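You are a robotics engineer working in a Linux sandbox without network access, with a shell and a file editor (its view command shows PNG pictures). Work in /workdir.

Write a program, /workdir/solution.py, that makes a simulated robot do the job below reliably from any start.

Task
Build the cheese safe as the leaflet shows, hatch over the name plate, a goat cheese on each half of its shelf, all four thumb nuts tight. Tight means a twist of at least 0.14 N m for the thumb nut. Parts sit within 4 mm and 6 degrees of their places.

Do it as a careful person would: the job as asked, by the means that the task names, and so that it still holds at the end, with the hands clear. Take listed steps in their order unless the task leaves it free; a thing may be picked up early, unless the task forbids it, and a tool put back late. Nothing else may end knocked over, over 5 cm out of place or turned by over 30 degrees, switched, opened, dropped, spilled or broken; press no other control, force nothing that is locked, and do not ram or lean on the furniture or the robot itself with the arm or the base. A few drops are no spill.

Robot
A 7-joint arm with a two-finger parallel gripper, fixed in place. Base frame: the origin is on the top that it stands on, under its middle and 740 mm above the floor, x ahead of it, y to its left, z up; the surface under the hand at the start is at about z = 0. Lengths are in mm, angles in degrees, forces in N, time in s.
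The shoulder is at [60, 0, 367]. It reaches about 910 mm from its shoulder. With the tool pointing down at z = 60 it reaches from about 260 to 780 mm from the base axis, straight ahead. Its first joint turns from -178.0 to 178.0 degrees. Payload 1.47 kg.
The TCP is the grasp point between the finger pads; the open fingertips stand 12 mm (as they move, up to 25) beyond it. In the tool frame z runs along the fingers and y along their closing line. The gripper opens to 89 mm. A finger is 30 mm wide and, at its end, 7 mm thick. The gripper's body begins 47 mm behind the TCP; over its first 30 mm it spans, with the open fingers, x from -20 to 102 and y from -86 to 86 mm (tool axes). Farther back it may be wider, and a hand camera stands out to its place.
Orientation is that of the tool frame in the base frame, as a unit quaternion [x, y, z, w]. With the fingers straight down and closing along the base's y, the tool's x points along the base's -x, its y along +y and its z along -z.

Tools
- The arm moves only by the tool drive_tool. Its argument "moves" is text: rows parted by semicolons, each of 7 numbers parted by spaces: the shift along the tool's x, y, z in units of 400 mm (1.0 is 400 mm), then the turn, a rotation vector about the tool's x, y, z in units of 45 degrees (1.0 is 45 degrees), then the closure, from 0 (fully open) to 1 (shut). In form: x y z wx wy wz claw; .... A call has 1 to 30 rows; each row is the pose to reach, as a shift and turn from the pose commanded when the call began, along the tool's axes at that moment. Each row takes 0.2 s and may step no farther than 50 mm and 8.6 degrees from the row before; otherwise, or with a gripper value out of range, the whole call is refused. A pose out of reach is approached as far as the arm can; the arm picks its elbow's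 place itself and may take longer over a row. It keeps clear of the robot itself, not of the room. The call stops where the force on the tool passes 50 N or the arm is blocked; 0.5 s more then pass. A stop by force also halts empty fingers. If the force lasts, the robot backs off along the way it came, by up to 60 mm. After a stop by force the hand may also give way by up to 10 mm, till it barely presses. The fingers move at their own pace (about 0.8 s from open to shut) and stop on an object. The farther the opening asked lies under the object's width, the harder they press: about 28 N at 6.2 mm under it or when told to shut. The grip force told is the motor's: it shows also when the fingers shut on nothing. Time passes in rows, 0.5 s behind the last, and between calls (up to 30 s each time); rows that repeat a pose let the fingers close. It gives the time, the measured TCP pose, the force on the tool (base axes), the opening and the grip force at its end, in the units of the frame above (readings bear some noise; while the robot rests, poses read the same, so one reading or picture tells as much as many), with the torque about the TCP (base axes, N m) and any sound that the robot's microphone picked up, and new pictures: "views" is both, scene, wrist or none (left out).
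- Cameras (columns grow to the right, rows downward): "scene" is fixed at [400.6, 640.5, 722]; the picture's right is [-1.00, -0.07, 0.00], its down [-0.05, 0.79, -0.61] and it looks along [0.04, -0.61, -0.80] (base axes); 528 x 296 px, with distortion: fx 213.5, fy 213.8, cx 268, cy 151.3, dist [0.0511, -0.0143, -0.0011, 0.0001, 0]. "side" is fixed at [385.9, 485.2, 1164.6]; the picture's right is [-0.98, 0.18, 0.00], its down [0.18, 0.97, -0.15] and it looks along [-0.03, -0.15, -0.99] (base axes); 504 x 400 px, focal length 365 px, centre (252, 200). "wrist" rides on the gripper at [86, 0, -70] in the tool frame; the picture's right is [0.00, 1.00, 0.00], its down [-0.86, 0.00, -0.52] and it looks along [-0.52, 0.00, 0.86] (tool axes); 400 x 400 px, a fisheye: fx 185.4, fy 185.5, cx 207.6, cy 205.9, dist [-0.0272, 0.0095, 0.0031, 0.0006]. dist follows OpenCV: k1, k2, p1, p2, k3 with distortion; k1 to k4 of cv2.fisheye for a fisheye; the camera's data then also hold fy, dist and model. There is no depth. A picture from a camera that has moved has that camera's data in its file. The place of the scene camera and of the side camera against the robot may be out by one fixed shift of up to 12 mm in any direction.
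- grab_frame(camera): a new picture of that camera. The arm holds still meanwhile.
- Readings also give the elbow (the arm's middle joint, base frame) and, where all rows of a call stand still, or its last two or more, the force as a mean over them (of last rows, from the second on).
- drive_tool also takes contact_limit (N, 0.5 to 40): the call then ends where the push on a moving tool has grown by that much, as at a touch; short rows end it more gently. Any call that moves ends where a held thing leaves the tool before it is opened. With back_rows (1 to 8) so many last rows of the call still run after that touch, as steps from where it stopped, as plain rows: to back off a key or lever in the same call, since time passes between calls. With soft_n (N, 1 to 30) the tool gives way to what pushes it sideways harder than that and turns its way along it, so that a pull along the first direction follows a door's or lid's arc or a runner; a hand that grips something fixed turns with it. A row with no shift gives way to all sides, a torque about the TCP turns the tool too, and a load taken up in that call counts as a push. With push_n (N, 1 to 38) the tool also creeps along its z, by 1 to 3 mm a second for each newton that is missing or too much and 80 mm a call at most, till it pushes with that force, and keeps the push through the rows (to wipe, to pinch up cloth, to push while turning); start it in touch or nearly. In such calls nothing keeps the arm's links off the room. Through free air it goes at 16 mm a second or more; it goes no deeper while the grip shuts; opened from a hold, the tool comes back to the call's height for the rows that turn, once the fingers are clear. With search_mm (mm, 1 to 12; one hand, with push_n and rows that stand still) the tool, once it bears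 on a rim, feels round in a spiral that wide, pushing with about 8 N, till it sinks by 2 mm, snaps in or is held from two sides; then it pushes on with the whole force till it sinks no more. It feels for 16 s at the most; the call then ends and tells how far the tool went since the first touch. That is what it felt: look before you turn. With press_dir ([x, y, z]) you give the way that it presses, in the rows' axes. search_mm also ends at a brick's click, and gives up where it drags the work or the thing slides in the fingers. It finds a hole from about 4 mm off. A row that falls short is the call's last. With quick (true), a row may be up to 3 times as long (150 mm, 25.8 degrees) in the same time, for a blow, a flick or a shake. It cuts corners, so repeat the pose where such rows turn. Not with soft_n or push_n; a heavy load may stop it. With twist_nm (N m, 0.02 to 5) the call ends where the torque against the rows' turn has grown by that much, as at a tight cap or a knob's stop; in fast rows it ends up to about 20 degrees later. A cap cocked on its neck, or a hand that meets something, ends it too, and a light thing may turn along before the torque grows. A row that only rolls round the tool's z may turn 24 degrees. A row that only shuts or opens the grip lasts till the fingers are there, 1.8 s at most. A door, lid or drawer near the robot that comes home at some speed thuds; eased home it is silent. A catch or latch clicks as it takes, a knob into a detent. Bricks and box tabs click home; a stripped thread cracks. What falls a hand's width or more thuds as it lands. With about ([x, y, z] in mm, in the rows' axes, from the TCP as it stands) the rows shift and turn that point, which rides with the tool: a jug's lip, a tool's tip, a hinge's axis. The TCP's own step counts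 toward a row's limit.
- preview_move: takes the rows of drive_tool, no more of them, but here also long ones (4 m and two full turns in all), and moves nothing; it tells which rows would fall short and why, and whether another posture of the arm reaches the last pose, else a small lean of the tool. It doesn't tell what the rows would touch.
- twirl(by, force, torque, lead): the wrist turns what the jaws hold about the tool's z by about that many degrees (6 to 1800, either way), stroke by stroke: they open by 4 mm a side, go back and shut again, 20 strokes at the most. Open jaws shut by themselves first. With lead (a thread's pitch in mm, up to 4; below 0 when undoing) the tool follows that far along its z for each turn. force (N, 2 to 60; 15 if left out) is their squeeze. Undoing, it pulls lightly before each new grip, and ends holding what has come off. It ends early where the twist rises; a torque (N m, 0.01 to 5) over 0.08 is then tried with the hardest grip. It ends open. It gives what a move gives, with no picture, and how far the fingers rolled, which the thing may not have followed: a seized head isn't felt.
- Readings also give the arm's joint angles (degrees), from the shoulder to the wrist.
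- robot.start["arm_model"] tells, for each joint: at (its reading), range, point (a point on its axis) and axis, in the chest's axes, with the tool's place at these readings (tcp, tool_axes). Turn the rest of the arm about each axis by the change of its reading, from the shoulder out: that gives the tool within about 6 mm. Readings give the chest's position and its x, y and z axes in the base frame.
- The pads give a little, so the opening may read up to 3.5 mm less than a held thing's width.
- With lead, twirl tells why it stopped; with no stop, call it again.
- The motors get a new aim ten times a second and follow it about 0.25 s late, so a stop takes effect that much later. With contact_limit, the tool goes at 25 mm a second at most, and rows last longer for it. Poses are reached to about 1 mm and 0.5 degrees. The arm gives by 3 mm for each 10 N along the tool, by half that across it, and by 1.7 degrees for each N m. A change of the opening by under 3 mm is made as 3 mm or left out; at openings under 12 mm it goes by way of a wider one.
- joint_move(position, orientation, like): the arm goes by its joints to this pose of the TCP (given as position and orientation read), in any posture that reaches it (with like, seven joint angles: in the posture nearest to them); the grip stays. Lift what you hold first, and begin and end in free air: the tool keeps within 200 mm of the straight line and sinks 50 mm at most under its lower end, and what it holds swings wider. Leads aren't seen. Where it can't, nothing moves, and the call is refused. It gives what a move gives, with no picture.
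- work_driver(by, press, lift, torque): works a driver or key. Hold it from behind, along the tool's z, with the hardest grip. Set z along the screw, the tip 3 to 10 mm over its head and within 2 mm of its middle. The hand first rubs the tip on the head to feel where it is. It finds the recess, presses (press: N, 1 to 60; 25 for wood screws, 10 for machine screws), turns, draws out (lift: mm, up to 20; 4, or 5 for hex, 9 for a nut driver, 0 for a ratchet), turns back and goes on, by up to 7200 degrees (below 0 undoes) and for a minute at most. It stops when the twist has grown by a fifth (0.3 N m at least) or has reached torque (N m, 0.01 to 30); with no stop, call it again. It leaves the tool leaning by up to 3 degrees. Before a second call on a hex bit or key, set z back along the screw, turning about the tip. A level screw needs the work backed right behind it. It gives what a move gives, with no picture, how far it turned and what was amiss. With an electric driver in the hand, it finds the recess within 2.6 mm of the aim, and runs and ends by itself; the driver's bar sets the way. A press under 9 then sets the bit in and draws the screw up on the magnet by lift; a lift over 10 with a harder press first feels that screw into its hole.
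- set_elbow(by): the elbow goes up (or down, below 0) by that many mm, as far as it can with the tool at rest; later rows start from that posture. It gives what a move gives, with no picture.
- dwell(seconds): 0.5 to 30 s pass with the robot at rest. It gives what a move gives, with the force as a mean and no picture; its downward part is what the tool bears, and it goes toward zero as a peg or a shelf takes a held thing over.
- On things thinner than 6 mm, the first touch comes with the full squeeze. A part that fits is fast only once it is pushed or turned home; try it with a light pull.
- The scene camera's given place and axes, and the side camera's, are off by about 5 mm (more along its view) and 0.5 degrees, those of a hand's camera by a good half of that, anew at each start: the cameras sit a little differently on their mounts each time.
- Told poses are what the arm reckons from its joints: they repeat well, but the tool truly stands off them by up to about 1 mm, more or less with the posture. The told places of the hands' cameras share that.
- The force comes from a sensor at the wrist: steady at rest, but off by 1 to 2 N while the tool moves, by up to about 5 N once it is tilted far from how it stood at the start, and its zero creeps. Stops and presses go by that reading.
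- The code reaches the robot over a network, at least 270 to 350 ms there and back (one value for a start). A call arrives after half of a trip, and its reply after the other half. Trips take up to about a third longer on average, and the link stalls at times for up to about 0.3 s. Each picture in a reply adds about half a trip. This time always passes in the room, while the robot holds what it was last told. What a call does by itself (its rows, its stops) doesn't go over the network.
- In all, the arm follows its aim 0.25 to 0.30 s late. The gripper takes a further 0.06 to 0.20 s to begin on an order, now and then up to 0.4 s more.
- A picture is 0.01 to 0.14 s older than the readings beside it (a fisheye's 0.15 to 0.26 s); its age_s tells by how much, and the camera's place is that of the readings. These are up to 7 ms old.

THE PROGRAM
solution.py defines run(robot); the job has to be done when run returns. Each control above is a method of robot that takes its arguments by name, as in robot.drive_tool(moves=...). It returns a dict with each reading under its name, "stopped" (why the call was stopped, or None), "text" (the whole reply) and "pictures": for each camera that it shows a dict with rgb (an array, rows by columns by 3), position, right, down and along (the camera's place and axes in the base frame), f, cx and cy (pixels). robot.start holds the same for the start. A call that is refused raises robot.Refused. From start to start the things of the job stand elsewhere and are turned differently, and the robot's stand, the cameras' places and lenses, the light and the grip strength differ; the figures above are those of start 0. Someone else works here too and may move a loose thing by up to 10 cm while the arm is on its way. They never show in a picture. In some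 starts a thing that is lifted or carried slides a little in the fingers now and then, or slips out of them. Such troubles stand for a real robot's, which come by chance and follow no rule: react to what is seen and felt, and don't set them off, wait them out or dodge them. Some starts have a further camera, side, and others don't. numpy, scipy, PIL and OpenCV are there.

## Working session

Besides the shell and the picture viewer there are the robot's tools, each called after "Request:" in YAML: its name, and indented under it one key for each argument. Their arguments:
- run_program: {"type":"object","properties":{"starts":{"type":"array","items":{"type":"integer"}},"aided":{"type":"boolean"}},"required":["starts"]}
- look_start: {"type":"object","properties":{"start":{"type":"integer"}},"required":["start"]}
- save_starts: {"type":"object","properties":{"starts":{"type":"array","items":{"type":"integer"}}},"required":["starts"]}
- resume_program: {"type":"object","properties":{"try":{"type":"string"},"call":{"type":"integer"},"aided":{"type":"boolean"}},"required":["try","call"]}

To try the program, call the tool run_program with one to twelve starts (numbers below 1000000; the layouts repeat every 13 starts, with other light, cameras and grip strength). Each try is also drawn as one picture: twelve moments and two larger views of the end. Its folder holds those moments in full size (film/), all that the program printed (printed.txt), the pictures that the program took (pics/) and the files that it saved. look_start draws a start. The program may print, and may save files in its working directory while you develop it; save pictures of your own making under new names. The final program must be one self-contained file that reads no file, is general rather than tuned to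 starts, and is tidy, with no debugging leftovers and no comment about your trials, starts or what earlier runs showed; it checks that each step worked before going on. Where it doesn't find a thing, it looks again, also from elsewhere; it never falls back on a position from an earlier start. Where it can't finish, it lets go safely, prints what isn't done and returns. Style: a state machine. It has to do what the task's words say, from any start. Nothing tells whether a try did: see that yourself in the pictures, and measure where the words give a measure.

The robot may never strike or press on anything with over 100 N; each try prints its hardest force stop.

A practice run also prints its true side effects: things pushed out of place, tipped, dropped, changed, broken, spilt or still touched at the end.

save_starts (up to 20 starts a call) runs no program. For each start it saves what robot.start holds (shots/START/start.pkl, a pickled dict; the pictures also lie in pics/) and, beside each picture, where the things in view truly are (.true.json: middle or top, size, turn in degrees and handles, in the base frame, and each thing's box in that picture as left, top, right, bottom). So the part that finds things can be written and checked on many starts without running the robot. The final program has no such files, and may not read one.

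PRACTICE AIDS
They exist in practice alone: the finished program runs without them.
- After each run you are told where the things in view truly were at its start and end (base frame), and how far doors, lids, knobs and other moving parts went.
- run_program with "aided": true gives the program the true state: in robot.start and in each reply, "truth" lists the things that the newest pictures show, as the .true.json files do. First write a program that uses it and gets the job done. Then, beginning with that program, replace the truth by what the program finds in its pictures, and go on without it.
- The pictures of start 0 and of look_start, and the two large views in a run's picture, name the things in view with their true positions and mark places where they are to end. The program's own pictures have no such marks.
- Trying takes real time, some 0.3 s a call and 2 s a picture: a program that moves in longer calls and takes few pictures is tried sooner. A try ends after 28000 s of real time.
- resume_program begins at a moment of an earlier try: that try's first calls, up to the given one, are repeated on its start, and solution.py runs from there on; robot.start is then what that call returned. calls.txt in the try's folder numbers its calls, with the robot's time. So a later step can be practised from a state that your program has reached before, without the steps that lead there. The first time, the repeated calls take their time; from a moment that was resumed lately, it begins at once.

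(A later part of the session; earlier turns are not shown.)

```bash
cd /workdir; cat src/b_shape.py | sed -n 1,143p | head -150; sed -n 1,346p src/d_vision.py
```

```text
# ---------------------------------------------------------------- models of the things

class Shape:
    """Solids (boxes and cylinders along z) with points on the edges that a picture shows of them.

    A shape with a tint is found by its outline alone, as a patch that stands out in that image of a view."""

    def __init__(self, name, step, tint=None):
        self.name, self.step, self.tint = name, step, tint
        self.boxes = np.zeros((0, 2, 3))
        self.cylinders = np.zeros((0, 5))
        self.points, self.tangents = np.zeros((0, 3)), np.zeros((0, 3))
        self.limbs, self.spans, self.ids = np.zeros(0), np.zeros(0), np.zeros(0, int)
        self.telling = np.zeros(0, bool)  # the edge points that other things are least likely to mimic
        self.mirrors = [LEVEL]  # the motions that leave the thing looking the same
        self.colour, self.painted, self.unpainted = None, np.zeros((0, 3)), np.zeros((0, 3))

    def box(self, x0, x1, y0, y1, z0, z1):
        self.boxes = np.concatenate([self.boxes, np.sort([[[x0, y0, z0], [x1, y1, z1]]], axis=1)])

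    def cylinder(self, x, y, radius, z0, z1):
        self.cylinders = np.vstack([self.cylinders, [x, y, radius, z0, z1]])

    def _add(self, points, tangents, span, limb=0.0):
        n = len(points)
        self.ids = np.r_[self.ids, np.full(n, self.ids.max(initial=-1) + 1)]
        self.points, self.telling = np.vstack([self.points, points]), np.r_[self.telling, np.ones(n, bool)]
        self.tangents = np.vstack([self.tangents, np.broadcast_to(tangents, (n, 3))])
        self.limbs, self.spans = np.r_[self.limbs, np.full(n, limb)], np.r_[self.spans, np.full(n, span)]

    def line(self, a, b, step=None, limb=0.0):
        a, b = np.array(a, float), np.array(b, float)
        length = np.linalg.norm(b - a)
        n = max(1, int(length / (step or self.step) + 0.37))
        self._add(a + np.outer((np.arange(n) + 0.5) / n, b - a), unit(b - a), length / n, limb)

    def loop(self, corners, z, step=None):
        for a, b in zip(corners, corners[1:] + corners[:1]):
            self.line((*a, z), (*b, z), step)

    def prism(self, corners, z0, z1, step=None):
        self.loop(corners, z0, step)
        self.loop(corners, z1, step)
        for corner in corners:
            self.line((*corner, z0), (*corner, z1), step)

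    def ring(self, x, y, radius, z, n):
        a = np.arange(n) * 2 * np.pi / n
        self._add(np.c_[x + radius * np.cos(a), y + radius * np.sin(a), np.full(n, z)],
                  np.c_[-np.sin(a), np.cos(a), np.zeros(n)], 2 * np.pi * radius / n)

    def sides(self, x, y, radius, z0, z1, step=None):
        """The two outlines of a cylinder, which move with the point of view."""
        for side in (1, -1):
            self.line((x, y, z0), (x, y, z1), step, side * radius)

    def paint(self, colour, inside, outside=()):
        """Points that show the thing's colour, and points beside it that do not."""
        self.colour, self.painted, self.unpainted = colour, np.reshape(inside, (-1, 3)), np.reshape(outside, (-1, 3))

    def edges(self, eye):
        """The edge points as seen from `eye`."""
        if not self.limbs.any():
            return self.points
        across = unit(np.cross(self.tangents, eye - self.points))
        return self.points + across * self.limbs[:, None]

    def hides(self, eye, points, slack=0.25):
        """Which of the points have a solid between them and `eye`."""
        ray = points - eye
        ray = np.where(np.abs(ray) < 1e-9, 1e-9, ray)
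        end = (1 - 0.6 / np.linalg.norm(ray, axis=1))[:, None]
        hidden = np.zeros(len(points), bool)
        if len(self.boxes):
            t0 = (self.boxes[:, 0] + slack - eye) / ray[:, None]
            t1 = (self.boxes[:, 1] - slack - eye) / ray[:, None]
            enter, leave = np.minimum(t0, t1).max(2), np.maximum(t0, t1).min(2)
            hidden |= ((enter < leave) & (enter < end) & (leave > 0)).any(1)
        if len(self.cylinders):
            c = self.cylinders
            offset = eye[:2] - c[:, :2]
            a, b = (ray[:, :2] ** 2).sum(1)[:, None], ray[:, :2] @ offset.T
            gap = b * b - a * ((offset ** 2).sum(1) - (c[:, 2] - slack) ** 2)
            root = np.sqrt(np.maximum(gap, 0))
            t0, t1 = (c[:, 3] + slack - eye[2]) / ray[:, 2:], (c[:, 4] - slack - eye[2]) / ray[:, 2:]
            enter = np.maximum((-b - root) / a, np.minimum(t0, t1))
            leave = np.minimum((-b + root) / a, np.maximum(t0, t1))
            hidden |= ((gap > 0) & (enter < leave) & (enter < end) & (leave > 0)).any(1)
        return hidden

    def inner_side(self, eye, points, tangents):
        """For edge points on the outline, the side (1 or -1) on which the solids lie; 0 for other points."""
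        ray = points - eye
        across = unit(np.cross(tangents, ray)) * 1.3
        return self.hides(eye, eye + 2 * (ray + across)).astype(int) - self.hides(eye, eye + 2 * (ray - across))

    def distance(self, points):
        """Signed distance from the points to the solids."""
        return self.clearance(np.reshape(points, (-1, 3)).T).reshape(np.shape(points)[:-1])

    def clearance(self, columns):
        """The same for points given as columns."""
        def joined(a, b):
            return np.sqrt(np.maximum(a, 0) ** 2 + np.maximum(b, 0) ** 2) + np.minimum(np.maximum(a, b), 0)
        x, y, z = np.abs(columns[:, None] - self.centres) - self.halves
        return joined(joined(x, y) - self.rounding, z).min(0)

    def finish(self):
        c = self.cylinders
        cores = np.concatenate([self.boxes, c[:, [[0, 1, 3], [0, 1, 4]]]]).astype(np.float32)
        self.centres, self.halves = cores.mean(1).T[..., None], (cores[:, 1] - cores[:, 0]).T[..., None] / 2
        self.rounding = np.r_[np.zeros(len(self.boxes)), c[:, 2]].astype(np.float32)[:, None]
        self.low = np.vstack([self.boxes[:, 0], np.c_[c[:, :2] - c[:, 2:3], c[:, 3]]]).min(0)
        self.high = np.vstack([self.boxes[:, 1], np.c_[c[:, :2] + c[:, 2:3], c[:, 4]]]).max(0)
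        self.middle, self.radius = (self.low + self.high) / 2, np.linalg.norm(self.high - self.low) / 2
        self.skin = self._skin()
        return self

    def _skin(self, step=9):
        """Points spread over the solids' surface."""
        def spread(a, b):
            return np.linspace(a, b, math.ceil((b - a) / step) + 1)
        points = [list(itertools.product(*map(spread, lo, hi))) for lo, hi in self.boxes]
        points += [oval(r, r, z, math.ceil(r)) + (x, y, 0) for x, y, r, z0, z1 in self.cylinders for z in spread(z0, z1)]
        points = np.vstack(points)
        points = points[self.distance(points) > -0.1]
        order = np.argsort(-np.linalg.norm(points - self.middle, axis=1))
        return points[order][np.unique(np.round(points[order] / (0.8 * step)), axis=0, return_index=True)[1]]


def rectangle(x0, x1, y0, y1):
    return [(x0, y0), (x1, y0), (x1, y1), (x0, y1)]


def oval(x, y, z, n=12):
    a = np.arange(n) * 2 * np.pi / n
    return np.c_[x * np.cos(a), y * np.sin(a), np.full(n, z)]


def border(x, y, z):
    return [(a * x, b * y, z) for a in (-1, -0.5, 0, 0.5, 1) for b in (-1, -0.5, 0, 0.5, 1) if max(abs(a), abs(b)) == 1]


# ---------------------------------------------------------------- pictures

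CAMERA = pose(np.array([[0, 1, 0], [-0.8566, 0, -0.516], [-0.516, 0, 0.8566]]).T, (86.4, 0, -70))
# redness and its spread, yellowness and its spread, least brightness against the table
COLOURS = {'wood': (0.1, 0.05, 0.2, 0.09, 0), 'slate': (-0.02, 0.03, -0.01, 0.05, 0), 'green': (-0.06, 0.04, 0.09, 0.07, 0),
           'cheese': (0.02, 0.035, 0.085, 0.04, 0.8), 'paper': (0, 0.03, 0, 0.05, 0.8), 'brass': (0.12, 0.12, 0.65, 0.3, 0),
           'board': (0.145, 0.03, 0.235, 0.07, 0)}
EDGE_BIAS = 0.2  # pixels by which light and bevels shift a whole edge


class View:
    """A picture of the wrist camera. `mount` is shared by all views: the camera's true pose against its told one."""

    def __init__(self, picture, opening, mount):
        self.told = pose(Rotation.from_matrix(np.array([picture[k] for k in ('right', 'down', 'along')]).T).as_matrix(),
                         picture['position'])
        self.focal = np.array([picture['f'], picture.get('fy', picture['f'])])
        self.centre = np.array([picture['cx'], picture['cy']])
        self.lens = np.array(picture['dist'], float)
        self.mount, self.opening = mount, opening
        self.tool = self.told @ inverse(CAMERA)
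        rgb = picture['rgb'].astype(np.float32)
        h, w = rgb.shape[:2]
        white = np.median(rgb[int(0.87 * h):int(0.95 * h), int(0.4 * w):int(0.6 * w)].reshape(-1, 3), axis=0)
        self.rgb = rgb * (white.mean() / np.maximum(white, 1)).astype(np.float32)
        self.mask()
        grey = self.rgb.mean(2)
        grain = np.abs(grey - cv2.GaussianBlur(grey, (0, 0), 1.2))[self.usable]
        self.light = float(np.percentile(grey[self.usable], 70))
        self.grain = max(0.5, 1.5 * float(np.median(grain)))

    def pale(self):
        """An image in which cheese is about 0.25 above wood."""
        _, green, blue = cv2.GaussianBlur(self.rgb, (0, 0), 0.6).transpose(2, 0, 1)
        return -cv2.morphologyEx((green - blue) / (green + 8), cv2.MORPH_CLOSE, np.ones((3, 3), np.uint8))

    def brassy(self):
        """An image in which brass, with its glints, is about 0.3 above wood."""
        _, green, blue = cv2.GaussianBlur(self.rgb, (0, 0), 0.6).transpose(2, 0, 1)
        yellow = (green - blue) / (green + 8)
        glint = np.maximum(green / cv2.medianBlur(green.clip(8, 255).astype(np.uint8), 31) - 1.2, 0)
        return cv2.morphologyEx(np.maximum(yellow, np.minimum(yellow + glint, 0.6)), cv2.MORPH_CLOSE, np.ones((3, 3), np.uint8))

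    def likeness(self, colour):
        """How like the named colour each pixel is, from 0 to 1."""
        red, green, blue = cv2.GaussianBlur(self.rgb, (0, 0), 0.7).transpose(2, 0, 1) + 2
        if colour == 'bright':
            return np.log(green / self.light + 0.3) * 2
        redness, yellowness = (red - green) / (red + green), (green - blue) / (green + blue)
        warm, warm_spread, yellow, yellow_spread, least_light = COLOURS[colour]
        if colour == 'board':  # it is only a little redder than the table
            table = self.likeness('wood') > 0.5
            warm += np.median(redness[table]) - COLOURS['wood'][0] if table.any() else 0
        away = ((redness - warm) / warm_spread) ** 2 + ((yellowness - yellow) / yellow_spread) ** 2
        return np.clip(8 * (green / self.light - least_light), 0, 1) / (1 + away ** 2)

    @property
    def pose(self):
        return self.told @ self.mount

    @property
    def eye(self):
        return self.pose[:3, 3]

    def mask(self):
        """Marks where the picture shows the room: inside the lens's circle and not the hand."""
        mask = np.zeros(self.rgb.shape[:2], np.uint8)
        cv2.circle(mask, (int(round(self.centre[0])), int(round(self.centre[1]))), int(1.09 * self.focal[0]), 1, -1)
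        for solid in hand_outline(self.opening):
            hull = cv2.convexHull(self.project(apply(self.tool, solid)).astype(np.float32))
            cv2.fillConvexPoly(mask, np.round(hull * 8).astype(np.int32), 0, shift=3)
        self.usable = cv2.erode(mask, np.ones((5, 5), np.uint8), borderValue=0).astype(bool)

    def _stretch(self, theta):
        t = theta * theta
        return 1 + t * (self.lens[0] + t * (self.lens[1] + t * (self.lens[2] + t * self.lens[3])))

    def pixels(self, local):
        """Pixels of points given in the camera's frame."""
        r = np.hypot(local[..., 0], local[..., 1]) + 1e-9
        theta = np.minimum(np.arctan2(r, local[..., 2]), 1.6)
        return local[..., :2] * (theta * self._stretch(theta) / r)[..., None] * self.focal + self.centre

    def project(self, points):
        return self.pixels(apply(inverse(self.pose), points))

    def rays(self, pixels):
        xy = (np.asarray(pixels, float) - self.centre) / self.focal
        r = np.linalg.norm(xy, axis=-1, keepdims=True) + 1e-9
        theta = r
        for _ in range(6):
            theta = r / self._stretch(theta)
        return np.concatenate([xy / r * np.sin(theta), np.cos(theta)], -1) @ self.pose[:3, :3].T

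    def on_level(self, pixels, z):
        rays = self.rays(pixels)
        return self.eye + rays * ((z - self.eye[2]) / np.minimum(rays[..., 2:], -1e-3))

    def shows(self, pixels):
        h, w = self.usable.shape
        return self.usable[np.clip(np.round(pixels[..., 1]), 0, h - 1).astype(int),
                           np.clip(np.round(pixels[..., 0]), 0, w - 1).astype(int)]

    def sample(self, pixels, image=None):
        """Values of the picture (or of an image made from it) at the pixels."""
        image = self.rgb if image is None else image
        grid = np.asarray(pixels, np.float32).reshape(-1, 2)
        n, width = len(grid), 1024
        grid = np.pad(grid, ((0, -n % width if n else width), (0, 0))).reshape(-1, width, 2)
        values = cv2.remap(image, grid, None, cv2.INTER_LINEAR, borderMode=cv2.BORDER_REPLICATE)
        return values.reshape((-1,) + image.shape[2:])[:n].reshape(pixels.shape[:-1] + image.shape[2:])

    def open_to(self, points, things):
        """Which points none of the things hides."""
        seen = np.ones(len(points), bool)
        for thing in things:
            back = inverse(thing.pose)
            eye, local = apply(back, self.eye), apply(back, points)
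            ray = local - eye
            along = np.clip(((thing.shape.middle - eye) * ray).sum(1) / (ray * ray).sum(1), 0, 1)
            near = seen & (np.linalg.norm(eye + ray * along[:, None] - thing.shape.middle, axis=1) < thing.shape.radius)
            if near.any():
                seen[near] = ~thing.shape.hides(eye, local[near])
        return seen


def hand_outline(opening):
    """Convex solids, in the tool's frame, that cover what the wrist camera sees of the hand."""
    half, tip = opening / 2, fingertip(opening)
    solids = [list(itertools.product((-20, 27), (-56, 56), (-120, -46)))]
    for side in (1, -1):
        solids.append([(x, side * (half + y), tip - z) for x in (-15, 15.5)
                       for y, z in ((0, 0), (6, 0), (9.5, 8), (15, 14), (15, 44), (0, 44))])
        solids.append([(x, side * y, z) for x in (-14, 14.5)
                       for y, z in ((half + 17, tip - 38), (half - 1, tip - 42), (half / 2 - 2, -50),
                                    (54 + 0.4 * opening, -38 - 0.25 * opening), (50, -75))])
    return [np.array(solid, float) for solid in solids]


def fingertip(opening):
    """How far the fingertips stand beyond the TCP at this opening."""
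    return np.interp(opening, (0, 15, 30, 48, 70, 89), (25, 24.8, 23.8, 21.6, 17.3, 12))


class Thing:
    """A shape at a pose. `carrier` is the thing that it sits in, if any."""

    def __init__(self, shape, T, carrier=None):
        self.shape, self.pose, self.carrier = shape, T, carrier

    @property
    def middle(self):
        return apply(self.pose, self.shape.middle)

    @property
    def skin(self):
        return apply(self.pose, self.shape.skin)

    def distance(self, points):
        return self.shape.distance(apply(inverse(self.pose), points))

    def gap(self, other):
        """The room between two things, below zero where they run into one another."""
        between = np.linalg.norm(self.middle - other.middle) - self.shape.radius - other.shape.radius
        return between if between > 60 else min(self.distance(other.skin).min(), other.distance(self.skin).min())


class Match:
    """The edges of a thing's model, each paired with the likeliest edge across it in one view."""

    def __init__(self, thing, view, reach, others=()):
        shape, T = thing.shape, thing.pose
        eye = apply(inverse(T), view.eye)
        local = shape.edges(eye)
        world = apply(T, local)
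        pixels = view.project(world)
        index = np.flatnonzero(view.shows(pixels))
        index = index[~shape.hides(eye, local[index])]
        index = index[view.open_to(world[index], [other for other in others if other is not thing])]
        along = view.project(world[index] + shape.tangents[index] @ T[:3, :3].T * 0.1) - pixels[index]
        span = np.linalg.norm(along, axis=1) * 10 * shape.spans[index]
        inside = shape.inner_side(eye, local[index], shape.tangents[index]) if shape.tint else np.ones(len(index))
        keep = (span > 0.8) & (inside != 0)
        index, along, span, inside = index[keep], unit(along[keep]), span[keep], inside[keep]
        self.view, self.index, self.local, self.pixels = view, index, local[index], pixels[index]
        self.normal = along[:, ::-1] * (1, -1) * inside[:, None]
        self.count, self.share, self.telling = len(index), np.minimum(span, 5) / 5, shape.telling[index]
        if not self.count:
            self.offset = self.weight = self.strength = np.zeros(0)
            return
        self._search(shape.tint, along, span, reach)
        ids = shape.ids[index]
        gap = self.pixels[None] - self.pixels[:, None]
        across = np.abs((gap * self.normal[:, None]).sum(2))
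        crowded = ((np.abs((gap * along[:, None]).sum(2)) < np.maximum(span, 2)[None] * 0.6)
                   & (np.abs(along @ along.T) > 0.9) & (ids[None] != ids[:, None]))
        doubt = (crowded * across * np.exp(-0.5 * (across / 1.6) ** 2)).max(1)
        self.weight = self.share * (self.strength > 0) / (0.2 ** 2 + (0.9 / np.maximum(self.strength, 1)) ** 2 + doubt ** 2)
        self.weight /= 1 + EDGE_BIAS ** 2 * np.bincount(ids, self.weight)[ids]

    def _search(self, tint, along, span, reach):
        view = self.view
        steps = np.arange(-math.ceil(2 * reach) - 3, math.ceil(2 * reach) + 4) * 0.5
        spread = np.clip(span / 2, 0.6, 2.5)[:, None] * np.linspace(-1, 1, 5)
        grid = (self.pixels[:, None, None] + self.normal[:, None, None] * steps[:, None, None]
                + along[:, None, None] * spread[:, None, :, None])
        if tint:
            strip = view.sample(grid, getattr(view, tint)).mean(2)
            slope = np.maximum(strip[:, 3:] - strip[:, :-3], 0) / 1.5
            strength = slope / (0.012 + 0.003 * view.grain)
        else:
            strip = view.sample(grid).mean(2)
            slope = np.linalg.norm(strip[:, 3:] - strip[:, :-3], axis=2) / 1.5
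            strength = slope / (0.7 * view.grain + 0.008 * (strip[:, 3:] + strip[:, :-3]).mean(2))
        before, middle, after, strength, steps = slope[:, :-2], slope[:, 1:-1], slope[:, 2:], strength[:, 1:-1], steps[1:-4] + 0.75
        peaks = (middle >= before) & (middle > after) & view.shows(self.pixels[:, None] + self.normal[:, None] * steps[:, None])
        merit = peaks * np.sqrt(np.minimum(strength, 12)) * (strength > 1) * np.exp(-0.5 * (steps / (0.6 * reach)) ** 2)
        best = np.arange(self.count), merit.argmax(1)
        bend = np.minimum(before[best] - 2 * middle[best] + after[best], -1e-6)
        self.offset = steps[best[1]] + np.clip(0.25 * (before[best] - after[best]) / bend, -0.25, 0.25)
        self.strength = np.where(merit[best] > 0, strength[best], 0)

    def agreement(self, tolerance):
        """For each visible edge point: how well a clear edge of the picture lies on it."""
        return self.share * np.clip(self.strength / 2 - 0.5, 0, 1) * np.exp(-0.5 * (self.offset / tolerance) ** 2)

    def rates(self, T, seat=LEVEL):
        """Errors in pixels with the thing at T @ seat, and how they change with a twist of T and with one of the camera."""
        to_camera, local = inverse(self.view.pose) @ T, apply(seat, self.local)
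        point = apply(to_camera, local)
        pixels = self.view.pixels(point)
        rate = np.stack([((self.view.pixels(point + 0.01 * axis) - pixels) * self.normal).sum(1) * 100 for axis in np.eye(3)], 1)
        own = rate @ to_camera[:3, :3]
        error = self.offset - ((pixels - self.pixels) * self.normal).sum(1)
        return error, np.c_[own, np.cross(local, own)], -np.c_[rate, np.cross(point, rate)]


def stiffness(T, shifts, turns, frame=None):
    """Information matrix for a twist of the pose T, from its play along and about the axes of `frame` (level ones, if left out)."""
    seen = inverse(pose(None, T[:3, 3]) if frame is None else frame) @ T
    R = seen[:3, :3]
    change = np.block([[R, np.cross(seen[:3, 3], R.T).T], [0 * R, R]]) / np.r_[shifts, np.radians(turns)][:, None]
    return change.T @ change


ON_TABLE = ((30, 30, 0.4), (0.1, 0.1, 20))
MEASURED = ((2, 2, 0.7), (0.15, 0.15, 0.7))
SEATED = ((1.5, 1, 0.5), (1, 0.3, 1))


def fit(thing, views, others=(), reaches=(4, 3, 2, 1.5), play=ON_TABLE, frame=None):
    """Moves a thing, with those of the others that it carries, onto its edges in the views. Returns their support."""
    prior, info = thing.pose, stiffness(thing.pose, *play, frame)
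    seats = [(part, inverse(thing.pose) @ part.pose) for part in with_riders(thing, others)]
    for reach in reaches:
        matches = [(match, seat) for part, seat in seats for view in views if (match := Match(part, view, reach, others)).count]
        for scale in (0.6, 0.4, 0.3):
            A, b = info.copy(), -info @ untwist(inverse(prior) @ thing.pose)
            for match, seat in matches:
                error, rate, _ = match.rates(thing.pose, seat)
                weight = match.weight / (1 + (error / (scale * reach)) ** 2) ** 2
                A += rate.T @ (rate * weight[:, None])
                b += rate.T @ (weight * error)
            thing.pose = thing.pose @ twist(np.linalg.solve(A, b))
        for part, seat in seats:
            part.pose = thing.pose @ seat
    return support(thing, views, others)


def with_riders(thing, others):
    return [thing] + [other for other in others if other.carrier is thing]


def support(thing, views, others=(), tolerance=0.8):
    """The share of a thing's visible edges that the views bear out."""
    tolerance += 0.5 * bool(thing.shape.tint)
    matches = [Match(part, view, 1.5 * tolerance + 0.3, others) for part in with_riders(thing, others) for view in views]
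    sums = sum((np.c_[m.agreement(tolerance), m.share].T @ np.c_[np.ones(m.count), m.telling] for m in matches), np.zeros((2, 2)))
    every, telling = sums[0] / (sums[1] + 4)
    return float(min(every, telling + 0.15))


def open_hand_shape():
    """The edges of the fully open hand that the wrist camera sees."""
    s = Shape('open hand', 2)
    for a, b, step in (((-13.54, 44.26, 8), (-13.53, 44.15, -22), 2), ((-11, 44.55, 10.28), (9.99, 44.46, 10.15), 2),
                       ((14.52, 47.81, 10.83), (14.55, 51.21, 10.85), 1), ((16.04, 51.26, 9.52), (16.24, 51.24, -2.48), 2),
                       ((12.27, 55.12, -7.94), (12.04, 55.37, -24.93), 2), ((25.34, 2, -47.46), (24.94, 28, -47.59), 2),
                       ((25.04, 47.46, -56), (24.65, 48.71, -62.93), 1), ((25.38, 37.15, -48.62), (24.71, 43.83, -51), 1)):
        for side in (1, -1):
            s.line(np.multiply(a, (1, side, 1)), np.multiply(b, (1, side, 1)), step)
    return s


def calibrate(views, things=()):
    """Fits the camera's mount to the open hand, which stands still in all views, and to things that rest on the table."""
    mount, steady = views[0].mount, copy.copy(views[0])
    steady.rgb, steady.usable, steady.grain = np.mean([view.rgb for view in views], 0), np.ones_like(steady.usable), 1.0
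    hand = Thing(open_hand_shape(), steady.tool)

    def agreement(guess, tolerance):
        mount[:] = guess
        return Match(hand, steady, tolerance + 1).agreement(tolerance).sum()

    def refined(guess):
        mount[:] = guess
        for reach in (3, 3, 2, 2, 1.5, 1.5, 1.5):
            adjust_mount(hand, steady, views, things, reach)
        return mount.copy()

    guesses = [mount.copy()]
    if not things:
        offsets = itertools.product(np.arange(-4.5, 5, 1.5), np.arange(-6, 7, 1.5), np.arange(-14, 15, 2))
        guesses = sorted((shift(*offset) for offset in offsets), key=lambda guess: -agreement(guess, 1.5))[:16]
    mount[:] = max(map(refined, guesses), key=lambda guess: agreement(guess, 0.4))
    for view in views:
        view.mask()


def adjust_mount(hand, steady, views, things, reach):
    """One step of the joint fit of the mount and the things' poses."""
    mount, play, n = steady.mount, np.r_[2, 2, 5, np.radians([0.3] * 3)], 6 + 6 * len(things)
    A, b = np.zeros((n, n)), np.zeros(n)
    A[:6, :6], b[:6] = np.diag(1 / play ** 2), -untwist(mount) / play ** 2
    sightings = [(hand, steady, np.arange(6), 1)]
    for i, thing in enumerate(things):
        own, info = np.arange(6) + 6 + 6 * i, stiffness(thing.pose, (30, 30, 1), (0.25, 0.25, 20))
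        A[np.ix_(own, own)] += info
        b[own] -= info @ untwist(inverse(flat(*thing.pose[:2, 3], bearing(thing.pose[:3, 0]))) @ thing.pose)
        sightings += [(thing, view, np.r_[0:6, own], 0.05) for view in nearest_views(views, thing.middle, 8)]
    for thing, view, unknowns, trust in sightings:
        match = Match(thing, view, reach, () if thing is hand else things)
        if match.count:
            error, rate, camera_rate = match.rates(thing.pose)
            J = np.c_[camera_rate, rate][:, :len(unknowns)]
            weight = trust * match.weight / (1 + (error / (0.45 * reach)) ** 2) ** 2
            A[np.ix_(unknowns, unknowns)] += J.T @ (J * weight[:, None])
            b[unknowns] += J.T @ (weight * error)
    step = np.linalg.solve(A, b).reshape(-1, 6)
    mount[:] = mount @ twist(step[0])
    for thing, change in zip(things, step[1:]):
        thing.pose = thing.pose @ twist(change)
```

```bash
cd /workdir; ls runs | tail -15; grep -n "INSERT\|seat \|^[a-z]\|!!\|stopped\|in hand\|plan " runs/024_start54/trace.txt | cut -c1-170 | sed -n 1,110p
```

```text
023_start48
023_start49
023_start50
024_start52
024_start54
024_start55
024_start56
024_start57
024_start58
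024_start59
024_start60
024_start61
024_start62
024_start63
024_start64
41:  [139] plan post front right post cost 1.1 (0 0 135 127.28 -127.28 -0) (409 90 20)
46:  [153] in hand 0.84 (-1 -0.11 0.89 -0.17 -0.02 -0.07) 30 (0.84 0.84 0.84 0.53 0.41 0.51 0.15 0.84 0.38)
48:  [155] in hand 0.85 (-1.16 -0.1 1.03 -0.16 0.03 -0.06) 30 (0.85 0.85 0.85 0.49 0.33 0.52 0.28 0.85 0.41)
50:INSERT call 156 t 287 cpu 62
52:  [180] seat True height 0.2 (-0.06 3.21 0.01 0.66 0.12 -0) (1.6 -0.3 4.3)
59:  [189] plan post front left post cost 1.1 (0 0 135 180 0 0) (536 -37 19)
64:  [201] in hand 0.78 (-0.26 0.05 0.22 -0.3 0.18 0.29) 30 (0.78 0.59 0.78 0.52 0.49 0.54 0.43 0.4 0.5)
66:  [203] in hand 0.79 (-0.29 0.06 0.3 -0.26 0.22 0.45) 30 (0.79 0.53 0.79 0.53 0.54 0.52 0.47 0.41 0.49)
68:INSERT call 204 t 364 cpu 65
70:  [227] seat True height 2.2 (-0.11 -1.68 0.01 -0.2 -0.65 -0) (4.3 4.5 4.2)
77:  [235] plan post back left post cost 1.2 (0 0 135 0 180 0) (449 -126 20)
82:  [247] in hand 0.77 (-0.76 -0.19 0.11 -0.44 0.15 0.35) 30 (0.77 0.7 0.76 0.53 0.35 0.44 0.28 0.56 0.37)
84:  [249] in hand 0.77 (-0.47 -0.09 -0.14 -0.48 0.02 0.53) 30 (0.77 0.77 0.77 0.48 0.42 0.54 0.3 0.45 0.41)
86:INSERT call 250 t 439 cpu 68
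88:  [274] seat True height -0.1 (1.13 1.22 0 0.37 -0.1 -0) (-0.1 0.7 3.2)
95:  [283] plan post back right post cost 2.3 (0 0 135 122.05 122.05 -10.68) (321 0 21)
100:  [295] in hand 0.8 (-0.68 -0.25 0.26 -0.05 0.06 0.26) 30 (0.8 0.57 0.8 0.55 0.39 0.51 0.49 0.51 0.56)
102:  [297] in hand 0.83 (-1.01 -0.28 0.27 -0.06 0.2 0.3) 30 (0.83 0.83 0.83 0.52 0.44 0.53 0.43 0.62 0.5)
104:INSERT call 298 t 517 cpu 71
106:  [324] seat True height -1.0 (0.08 -0.71 -0 0.45 -0.41 -0.01) (-0.5 -0.3 3.6)
113:  [333] plan short screen lower left screen cost 2.6 (20 0 71 179.75 0 9.42) (493 -81 25)
118:  [345] in hand 0.59 (-0.46 0.11 -1.46 -0.28 0.43 0.03) 8.1 (0.58 0.51 0.59 0.52 0.43 0.58 0.37 0.43 0.39)
120:  [347] in hand 0.69 (0.54 0.14 -0.64 0.24 3.47 0.08) 8.1 (0.69 0.69 0.61 0.67 0.65 0.53 0.56 0.44 0.61)
122:INSERT call 348 t 598 cpu 75
123:  [391] stopped drive_tool stopped in row 3: the force on the tool changed by as much as was asked; the commanded pose now lies on the ro
124:insert: stopped in row 3: the force on the tool changed by as much as was asked; the commanded pose now lies on the row's line, as far along as the tool got
127:  [396] in hand 0.61 (-0.58 -0.3 -2.38 -0.36 4.03 -0.5) 8.1 (0.61 0.58 0.51 0.48 0.37 0.53 0.38 0.5 0.52)
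129:  [398] in hand 0.67 (0.29 0.26 -1.53 -0.97 7.41 -0.52) 8.1 (0.67 0.66 0.6 0.63 0.59 0.47 0.61 0.42 0.51)
131:carry: the short screen cannot go to its place as it is held
134:  [402] in hand 0.64 (-0.25 -0.33 -2 -0.58 3.66 -0.75) 8.1 (0.62 0.56 0.64 0.59 0.43 0.56 0.39 0.52 0.38)
136:  [404] in hand 0.67 (0.63 -0.66 -0.76 -1.12 7.2 -0.49) 8.1 (0.66 0.67 0.65 0.6 0.6 0.59 0.62 0.54 0.59)
138:carry: the short screen cannot go to its place as it is held
142:  [409] in hand 0.78 (-0.8 -0.24 -2 -0.04 4.32 -0.02) 8.1 (0.78 0.65 0.78 0.66 0.65 0.65 0.58 0.66 0.59)
144:  [411] in hand 0.81 (-0.9 -0.17 -1.96 -0.25 4.53 -0.05) 8.1 (0.81 0.73 0.81 0.72 0.72 0.67 0.67 0.65 0.64)
146:INSERT call 412 t 689 cpu 76
148:  [449] seat True height 0.8 (0.61 0.02 0.38 0.07 0.85 0) (-2.1 0.3 7.6)
152:  [456] plan short screen lower left screen cost 2.6 (20 0 71 179.75 0 9.42) (492 -82 26)
157:  [468] in hand 0.64 (-0.32 -0.26 -0.74 -0.72 0.4 -0.43) 8.1 (0.64 0.56 0.64 0.59 0.54 0.57 0.42 0.45 0.52)
159:  [470] in hand 0.74 (0.71 0.13 0.31 0.2 3.2 0.11) 8.1 (0.74 0.74 0.65 0.72 0.61 0.54 0.55 0.5 0.62)
161:INSERT call 471 t 771 cpu 78
162:  [515] stopped drive_tool stopped in row 3: the force on the tool changed by as much as was asked; the commanded pose now lies on the ro
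163:insert: stopped in row 3: the force on the tool changed by as much as was asked; the commanded pose now lies on the row's line, as far along as the tool got
166:  [520] in hand 0.65 (0.22 0.04 -1.26 -0.22 1.52 -0.04) 8.1 (0.65 0.56 0.65 0.46 0.49 0.58 0.43 0.59 0.42)
168:  [522] in hand 0.72 (0.18 0.14 -1.88 -0.17 1.38 0.04) 8.1 (0.7 0.71 0.72 0.71 0.63 0.59 0.51 0.48 0.56)
170:INSERT call 523 t 844 cpu 78
172:  [569] seat True height -0.7 (1.24 -0.08 0.09 0.13 0.08 -0.03) (1.9 -2.2 7.2)
179:  [578] plan short screen lower right screen cost 3.0 (20 0 71 179.75 0 9.42) (364 44 26)
184:  [590] in hand 0.63 (0.23 0.12 -0.47 -0.2 -0.37 0.1) 8.1 (0.52 0.51 0.63 0.53 0.43 0.47 0.35 0.41 0.46)
186:  [592] in hand 0.59 (0.92 0.07 0.22 -0.89 3.32 0.04) 8.1 (0.59 0.59 0.57 0.56 0.54 0.5 0.49 0.42 0.49)
188:INSERT call 593 t 945 cpu 81
189:  [641] stopped drive_tool stopped in row 3: the force on the tool changed by as much as was asked; the commanded pose now lies on the ro
190:insert: stopped in row 3: the force on the tool changed by as much as was asked; the commanded pose now lies on the row's line, as far along as the tool got
193:  [646] in hand 0.58 (0.63 -0.27 0.17 -0.81 3.77 -0.47) 8.1 (0.58 0.48 0.57 0.53 0.43 0.5 0.33 0.39 0.53)
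195:carry: the short screen cannot go to its place as it is held
198:  [649] in hand 0.61 (-0.28 -0.38 -0.16 -0.86 1.79 -0.32) 8.1 (0.61 0.48 0.61 0.49 0.46 0.52 0.33 0.36 0.48)
200:  [651] in hand 0.6 (-0.75 0.1 -0.89 -0.21 -0.54 0.35) 8.1 (0.54 0.55 0.6 0.58 0.54 0.46 0.53 0.43 0.49)
202:INSERT call 652 t 1029 cpu 82
204:  [696] seat True height 1.4 (-3.15 -1.28 0.7 -0.69 1.72 -0.25) (4 -0.1 8.5)
211:  [708] plan long screen lower back screen cost 3.4 (40 0 76 180 0 0) (385 -62 25)
216:  [720] in hand 0.79 (-1.65 -0.07 3.07 -0.02 1.14 -0.51) 8.1 (0.78 0.79 0.79 0.79 0.62 0.7 0.39 0.67 0.71)
218:  [722] in hand 0.76 (-1.73 0 3.22 -0.08 1.04 -0.7) 8.1 (0.76 0.73 0.76 0.74 0.74 0.68 0.67 0.59 0.63)
220:INSERT call 723 t 1132 cpu 84
222:  [768] seat True height -2.5 (3.3 0.48 0.6 -0.32 -0.77 1.12) (1.9 0.2 7.5)
229:  [779] plan shelf shelf cost 2.4 (0 20 38 122.05 -122.05 10.68) (429 -18 91)
234:  [794] in hand 0.87 (-0.84 -0.02 0.23 -0 -0.6 -0.02) 12 (0.87 0.87 0.87 0.87 0.31 0.87 0.39 0.52 0.55)
236:  [796] in hand 0.86 (-0.87 -0.1 0.24 -0.08 -0.47 -0.04) 12 (0.85 0.85 0.85 0.85 0.86 0.85 0.34 0.24 0.86)
238:INSERT call 797 t 1239 cpu 87
240:  [822] seat True height -0.1 (0.26 0.04 -0.02 0.08 -0.12 -0) (0.8 0.3 5.2)
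247:  [833] plan cheese left cheese cost 2.7 (-0 0 27.21 127.28 127.28 0) (461 -50 99)
252:  [847] in hand 0.18 (-0.51 0.33 3.07 -0.05 -0.63 -0) 49.2 (0.13 0.13 0.15 0.18 0.15 0.17 0.1 0.13 0.12)
254:  [849] in hand 0.45 (-0.14 -0.01 0.91 0.08 -6.29 0.01) 49.2 (0.43 0.42 0.45 0.43 0.18 0.43 0.38 0.44 0.16)
257:  [852] in hand 0.42 (-0.17 -0.45 1.24 0.35 -6.93 0.01) 49.2 (0.42 0.38 0.41 0.42 0.38 0.37 0.34 0.33 0.36)
259:  [854] in hand 0.74 (0.06 -0.15 0.71 0.31 -6.61 0.01) 49.2 (0.74 0.72 0.72 0.74 0.72 0.62 0.71 0.67 0.19)
261:INSERT call 855 t 1331 cpu 92
262:  [863] seat True height -1.1 (-0 0.06 0 0.1 0.01 0) (0.1 -0.6 1.3)
269:  [873] plan cheese right cheese cost 2.4 (-3.82 -2.2 29.97 -170 -45.55 -17.87) (396 13 99)
274:  [888] in hand 0.5 (-0.76 0.04 0.09 0.04 3.07 0.01) 48.3 (0.47 0.5 0.47 0.49 0.5 0.48 0.4 0.46 0.22)
276:  [890] in hand 0.76 (-0.48 0.19 -0.03 -0.06 -4.06 -0) 48.3 (0.75 0.75 0.74 0.74 0.68 0.76 0.61 0.76 0.23)
278:INSERT call 891 t 1392 cpu 94
279:  [898] seat True height 0.0 (-0.02 0.01 -0 0.02 0.04 0) (-0.2 -0.2 0.8)
286:  [907] plan short screen upper left screen cost 0.3 (0 0 71 180 0 0) (492 -81 99)
291:  [919] in hand 0.74 (-1.93 -0.28 2.9 -0.19 0.96 -0.21) 8.1 (0.66 0.74 0.61 0.65 0.65 0.58 0.5 0.53 0.63)
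293:  [921] in hand 0.77 (-3.8 -0.49 7.89 -0.54 1.86 -0.17) 8.1 (0.74 0.66 0.75 0.77 0.54 0.68 0.44 0.5 0.66)
296:  [924] in hand 0.8 (-4.01 -0.28 8.05 -0.45 1.8 -0.3) 8.1 (0.8 0.78 0.8 0.8 0.59 0.69 0.37 0.7 0.59)
298:  [926] in hand 0.81 (-3.34 -0.41 6.36 -0.5 1.44 -0.29) 8.1 (0.78 0.74 0.81 0.72 0.64 0.77 0.48 0.67 0.69)
300:INSERT call 927 t 1448 cpu 96
301:insert: the arm fell short
303:recover: the arm fell short
306:  [996] in hand 0.72 (-4.35 -0.27 7.28 -0.22 3.35 -0.28) 8.1 (0.7 0.72 0.68 0.66 0.56 0.66 0.48 0.59 0.59)
308:  [998] in hand 0.76 (-3.78 -0.27 5.41 -0.37 2.99 -0.35) 8.1 (0.76 0.69 0.76 0.72 0.68 0.71 0.56 0.56 0.67)
310:INSERT call 999 t 1559 cpu 97
311:insert: the arm fell short
313:recover: the arm fell short
316:  [1039] in hand 0.67 (-3.77 -0.14 4.84 -0.09 4.32 -0.28) 8.1 (0.66 0.67 0.66 0.63 0.46 0.55 0.36 0.54 0.49)
318:  [1041] in hand 0.66 (-3.96 -0.07 5.06 -0.12 4.47 -0.45) 8.1 (0.66 0.61 0.63 0.62 0.57 0.65 0.5 0.59 0.59)
320:INSERT call 1042 t 1614 cpu 97
321:  [1073] stopped drive_tool stopped in row 3: the force on the tool changed by as much as was asked; the commanded pose now lies on the ro
322:insert: stopped in row 3: the force on the tool changed by as much as was asked; the commanded pose now lies on the row's line, as far along as the tool got
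325:  [1078] in hand 0.61 (-5.91 0.02 7.72 -0.41 5.26 -0.56) 8.1 (0.61 0.49 0.57 0.56 0.5 0.56 0.45 0.55 0.5)
327:  [1080] in hand 0.63 (-5.35 0.08 7.42 -0.51 4.22 -0.62) 8.1 (0.63 0.59 0.62 0.59 0.57 0.59 0.56 0.62 0.59)
329:INSERT call 1081 t 1664 cpu 98
330:  [1119] stopped drive_tool stopped in row 3: the force on the tool changed by as much as was asked; the commanded pose now lies on the ro
331:insert: stopped in row 3: the force on the tool changed by as much as was asked; the commanded pose now lies on the row's line, as far along as the tool got
335:  [1125] in hand 0.31 (-3.54 -0.26 12.06 -1.45 7.93 -1.25) 8.1 (0.3 0.26 0.29 0.27 0.31 0.21 0.23 0.21 0.24)
337:  [1127] in hand 0.43 (-1.71 -0.36 12.6 -1.53 10.8 -1.13) 8.1 (0.43 0.43 0.37 0.42 0.41 0.33 0.41 0.3 0.43)
340:  [1130] in hand 0.31 (-1.84 0.06 12.3 -3.02 10.35 -1.41) 8.1 (0.31 0.15 0.21 0.19 0.25 0.15 0.2 0.07 0.19)
342:  [1132] in hand 0.48 (-0.01 -0.13 13.44 -2.88 13.58 -0.96) 8.1 (0.48 0.48 0.44 0.47 0.47 0.27 0.45 0.26 0.27)
344:INSERT call 1133 t 1740 cpu 99
345:  [1227] seat False height 12.9 (8.02 0 0.04 -0.6 0.13 -1.19) (-0.6 0.5 2.9)
346:insert: the short screen does not go in
```

```bash
cd /workdir; cat dev/t69.py
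```

```text
# in-hand truth against the grasp, at each CARRY look
exec(open('/workdir/dev/common.py').read())
import re
def carry_looks(run):
    L=pickle.load(open('/workdir/runs/%s/log.pkl'%run,'rb'))[0];D={c:d for c,n,kw,d in L}
    for l in open('/workdir/runs/%s/trace.txt'%run):
        m=re.match(r' *\[(\d+)\] in hand ([\d.]+) \(([^)]*)\)',l)
        if m: yield int(m[1]),float(m[2]),np.array(m[3].split(),float),D[int(m[1])]
if __name__=='__main__':
  for run in sys.argv[1:]:
    last=None;out=''
    for c,sc,v,d in carry_looks(run):
        b=state(run,c);sh=b.thing.shape
        if sh not in RACKED: continue
        view=pic(run,c,b.arm.mount);nom=view.tool@inverse(b.plan.pick.grasp.tool);mid=apply(nom,sh.middle)
        T=min(d['truth'],key=lambda t:np.linalg.norm(t['centre']-mid));e=(T['centre']-mid)@view.tool[:3,:3]
        est=(apply(view.tool@shift(z=14)@twist(np.r_[v[:3],np.radians(v[3:])])@shift(z=-14)@inverse(b.plan.pick.grasp.tool),sh.middle)-mid)@view.tool[:3,:3]
        if b.thing.shape.name+str(b.plan.pick.place[0,3])!=last: out+='\n'+sh.name[:5]+' '
        last=b.thing.shape.name+str(b.plan.pick.place[0,3])
        out+='[%d x%.0f/%.0f z%.0f/%.0f t%d/%.0f] '%(c,e[0],est[0],e[2],est[2],T['tilt'],v[4])
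    print(run,out)
```

```bash
cd /workdir; cat dev/lg.py; python dev/lg.py 024_start54 376 393 | cut -c1-200; python dev/lg.py 024_start54 930 990 | cut -c1-150 | awk 'NR%3==0'
```

```text
import sys,pickle,numpy as np
from scipy.spatial.transform import Rotation as R
L=pickle.load(open('/workdir/runs/%s/log.pkl'%sys.argv[1],'rb'))[0];a,b=int(sys.argv[2]),int(sys.argv[3]);k=int(sys.argv[4]) if len(sys.argv)>4 else 1
z=None
for c,n,kw,d in L:
    if a<=c<=b and isinstance(d,dict) and 'position' in d:
        r=R.from_quat(d['orientation']);w=np.r_[d['force'],d['wrist_torque']]
        if z is None: z=w;p0=np.array(d['position']);r0=r;x=r.apply([1,0,0]);yaw=R.from_euler('z',-np.arctan2(x[1],x[0]));print('at',p0,w)
        f=lambda v,m='%.1f':' '.join(m%x for x in v)
        if (c-a)%k==0: print(c,n[0]+str(kw.get('moves','').count(';')+1),f(yaw.apply(d['position']-p0)),'|',f(yaw.apply((r*r0.inv()).as_rotvec(degrees=True))),'|F',f(yaw.apply((w-z)[:3])),'M',f(yaw.apply((w-z)[3:]),'%.2f'),d['opening'],(d['stopped'] or '')[:30])
at [ 472.8 -103.2  233.4] [ 0.2   0.2  -0.6  -0.03  0.02 -0.01]
376 d1 0.0 0.0 0.0 | 0.0 0.0 0.0 |F 0.0 0.0 0.0 M 0.00 0.00 0.00 8.1 
377 d1 -1.4 0.0 -0.4 | 0.2 -0.5 0.0 |F -0.1 0.1 0.1 M -0.03 -0.03 0.00 8.1 
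378 d1 -1.4 0.2 -0.3 | 0.2 -1.2 0.0 |F -0.1 -0.3 0.0 M 0.04 -0.03 0.00 8.1 
379 d1 -2.8 0.3 -1.7 | 0.2 -1.2 0.0 |F 0.0 0.0 -0.1 M -0.01 -0.01 0.00 8.1 
380 d1 -2.8 0.4 -3.7 | 0.2 -1.2 0.0 |F -0.1 0.1 0.0 M -0.01 -0.01 0.00 8.1 
381 d1 -2.8 0.4 -4.8 | 0.2 -1.2 0.0 |F -0.3 0.0 0.1 M -0.01 -0.05 0.00 8.1 
382 d1 -2.7 0.3 -7.0 | 0.2 -1.2 0.0 |F 0.0 0.0 0.2 M 0.02 -0.02 -0.01 8.1 
383 d3 -3.0 0.0 -19.3 | 0.2 -1.2 -0.1 |F 0.7 0.3 0.4 M 0.04 -0.03 -0.04 8.1 
384 d3 -3.1 0.5 -30.3 | 0.1 -1.4 -0.1 |F 2.2 -0.1 4.1 M -0.02 -0.11 -0.01 8.1 
385 d3 -4.0 0.8 -40.7 | 0.2 -1.2 -0.3 |F 0.6 -2.1 9.0 M -0.07 -0.30 -0.06 8.1 
386 d3 -4.7 0.5 -55.4 | 0.4 -1.3 -0.3 |F -0.3 0.0 4.3 M 0.02 -0.23 -0.03 8.1 
387 d3 -5.2 -0.1 -70.9 | -0.0 -1.5 -0.2 |F -2.8 0.1 -0.7 M 0.03 0.03 -0.02 8.1 
388 d3 -4.9 0.1 -82.8 | 0.2 -1.2 -0.3 |F -0.8 0.1 0.5 M -0.01 -0.04 0.00 8.1 
389 d3 -5.2 -0.4 -95.4 | 0.3 -1.4 -0.3 |F 1.4 0.5 0.3 M 0.03 -0.11 -0.04 8.1 
390 d3 -5.0 -0.1 -107.8 | 0.3 -1.3 -0.1 |F 0.6 -0.1 0.4 M 0.03 -0.07 0.00 8.1 
391 d3 -5.4 0.4 -115.1 | 0.4 -1.4 -0.3 |F 1.0 -0.9 1.7 M 0.03 -0.18 0.00 8.1 stopped in row 3: the force on
392 d1 -5.3 0.1 -115.1 | 0.5 -1.5 -0.3 |F 2.1 0.8 0.3 M 0.06 -0.15 -0.06 8.1 
393 d8 -5.3 -0.3 -107.6 | 0.3 -1.4 -0.3 |F 0.9 0.3 -0.5 M -0.02 -0.13 -0.01 8.1 
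931 d1 -0.1 0.1 -1.0 | 0.0 0.0 0.0 |F -0.1 -0.1 -0.1 M 0.01 -0.01 0.00 8.1 
934 d1 -0.1 -0.1 -3.1 | 0.0 0.0 0.0 |F 0.0 0.1 0.0 M -0.02 0.01 0.00 8.1 
937 d1 -0.1 0.1 -6.5 | 0.0 0.0 0.0 |F 0.0 0.1 -0.1 M -0.02 0.01 0.00 8.1 
940 d1 2.7 -0.0 -6.7 | 0.0 0.0 0.0 |F -0.1 -0.2 0.1 M 0.04 -0.01 -0.01 8.1 
943 d1 5.4 -0.2 -7.0 | 0.0 0.0 0.0 |F -0.1 0.4 -0.1 M -0.05 0.01 0.01 8.1 
946 d1 5.8 0.3 -6.8 | -0.1 -0.1 0.1 |F -0.7 0.1 0.1 M -0.01 0.01 0.01 8.1 
949 d1 3.0 -0.4 -8.4 | 0.2 -1.9 0.0 |F -0.1 0.2 0.0 M -0.02 -0.01 0.00 8.1 
952 d1 -0.1 0.0 -9.7 | 0.3 -3.5 -0.0 |F -0.1 0.1 -0.2 M -0.01 -0.01 0.00 8.1 
955 d1 -2.1 -0.1 -10.8 | 0.0 -5.4 -0.0 |F 0.1 0.2 0.2 M -0.04 0.01 -0.01 8.1 
958 d1 -3.4 0.3 -14.1 | 0.1 -6.5 -0.1 |F -0.1 -0.1 0.4 M -0.01 -0.04 -0.01 8.1 
961 d5 -3.6 0.6 -14.7 | 0.2 -6.7 0.4 |F -0.4 -0.1 2.7 M 0.02 -0.11 -0.01 8.1 
964 d5 -4.2 1.1 -15.0 | 0.1 -6.6 -0.1 |F -0.4 0.1 1.6 M -0.01 -0.08 0.00 8.1 
967 d5 -2.8 0.4 -15.2 | 0.1 -6.6 0.3 |F -0.4 0.2 2.0 M -0.04 -0.08 -0.01 8.1 
970 d5 -4.2 0.6 -15.3 | 0.2 -6.5 -1.1 |F -0.1 0.0 1.5 M -0.06 -0.07 -0.02 8.1 
973 d5 -4.9 -0.1 -15.8 | 0.3 -6.5 0.4 |F -0.2 -0.2 3.8 M -0.05 -0.13 -0.04 8.1 
976 d5 -3.7 0.1 -15.9 | 0.3 -6.6 0.9 |F -0.1 -0.4 3.5 M -0.09 -0.18 -0.04 8.1 
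979 d5 -4.0 0.3 -16.4 | 0.3 -6.6 0.6 |F -0.4 -0.2 3.0 M 0.02 -0.11 -0.01 8.1 
982 d5 -4.3 -0.8 -17.0 | 0.3 -6.5 1.6 |F -0.6 0.1 2.2 M 0.04 -0.11 0.00 8.1 
985 d5 -3.4 0.9 -17.2 | 0.0 -6.6 0.3 |F -0.3 0.3 1.5 M -0.01 -0.05 -0.01 8.1 
988 d5 -3.6 0.4 -17.5 | 0.1 -6.5 0.6 |F -0.8 0.6 1.2 M -0.04 0.04 0.00 8.1 
```

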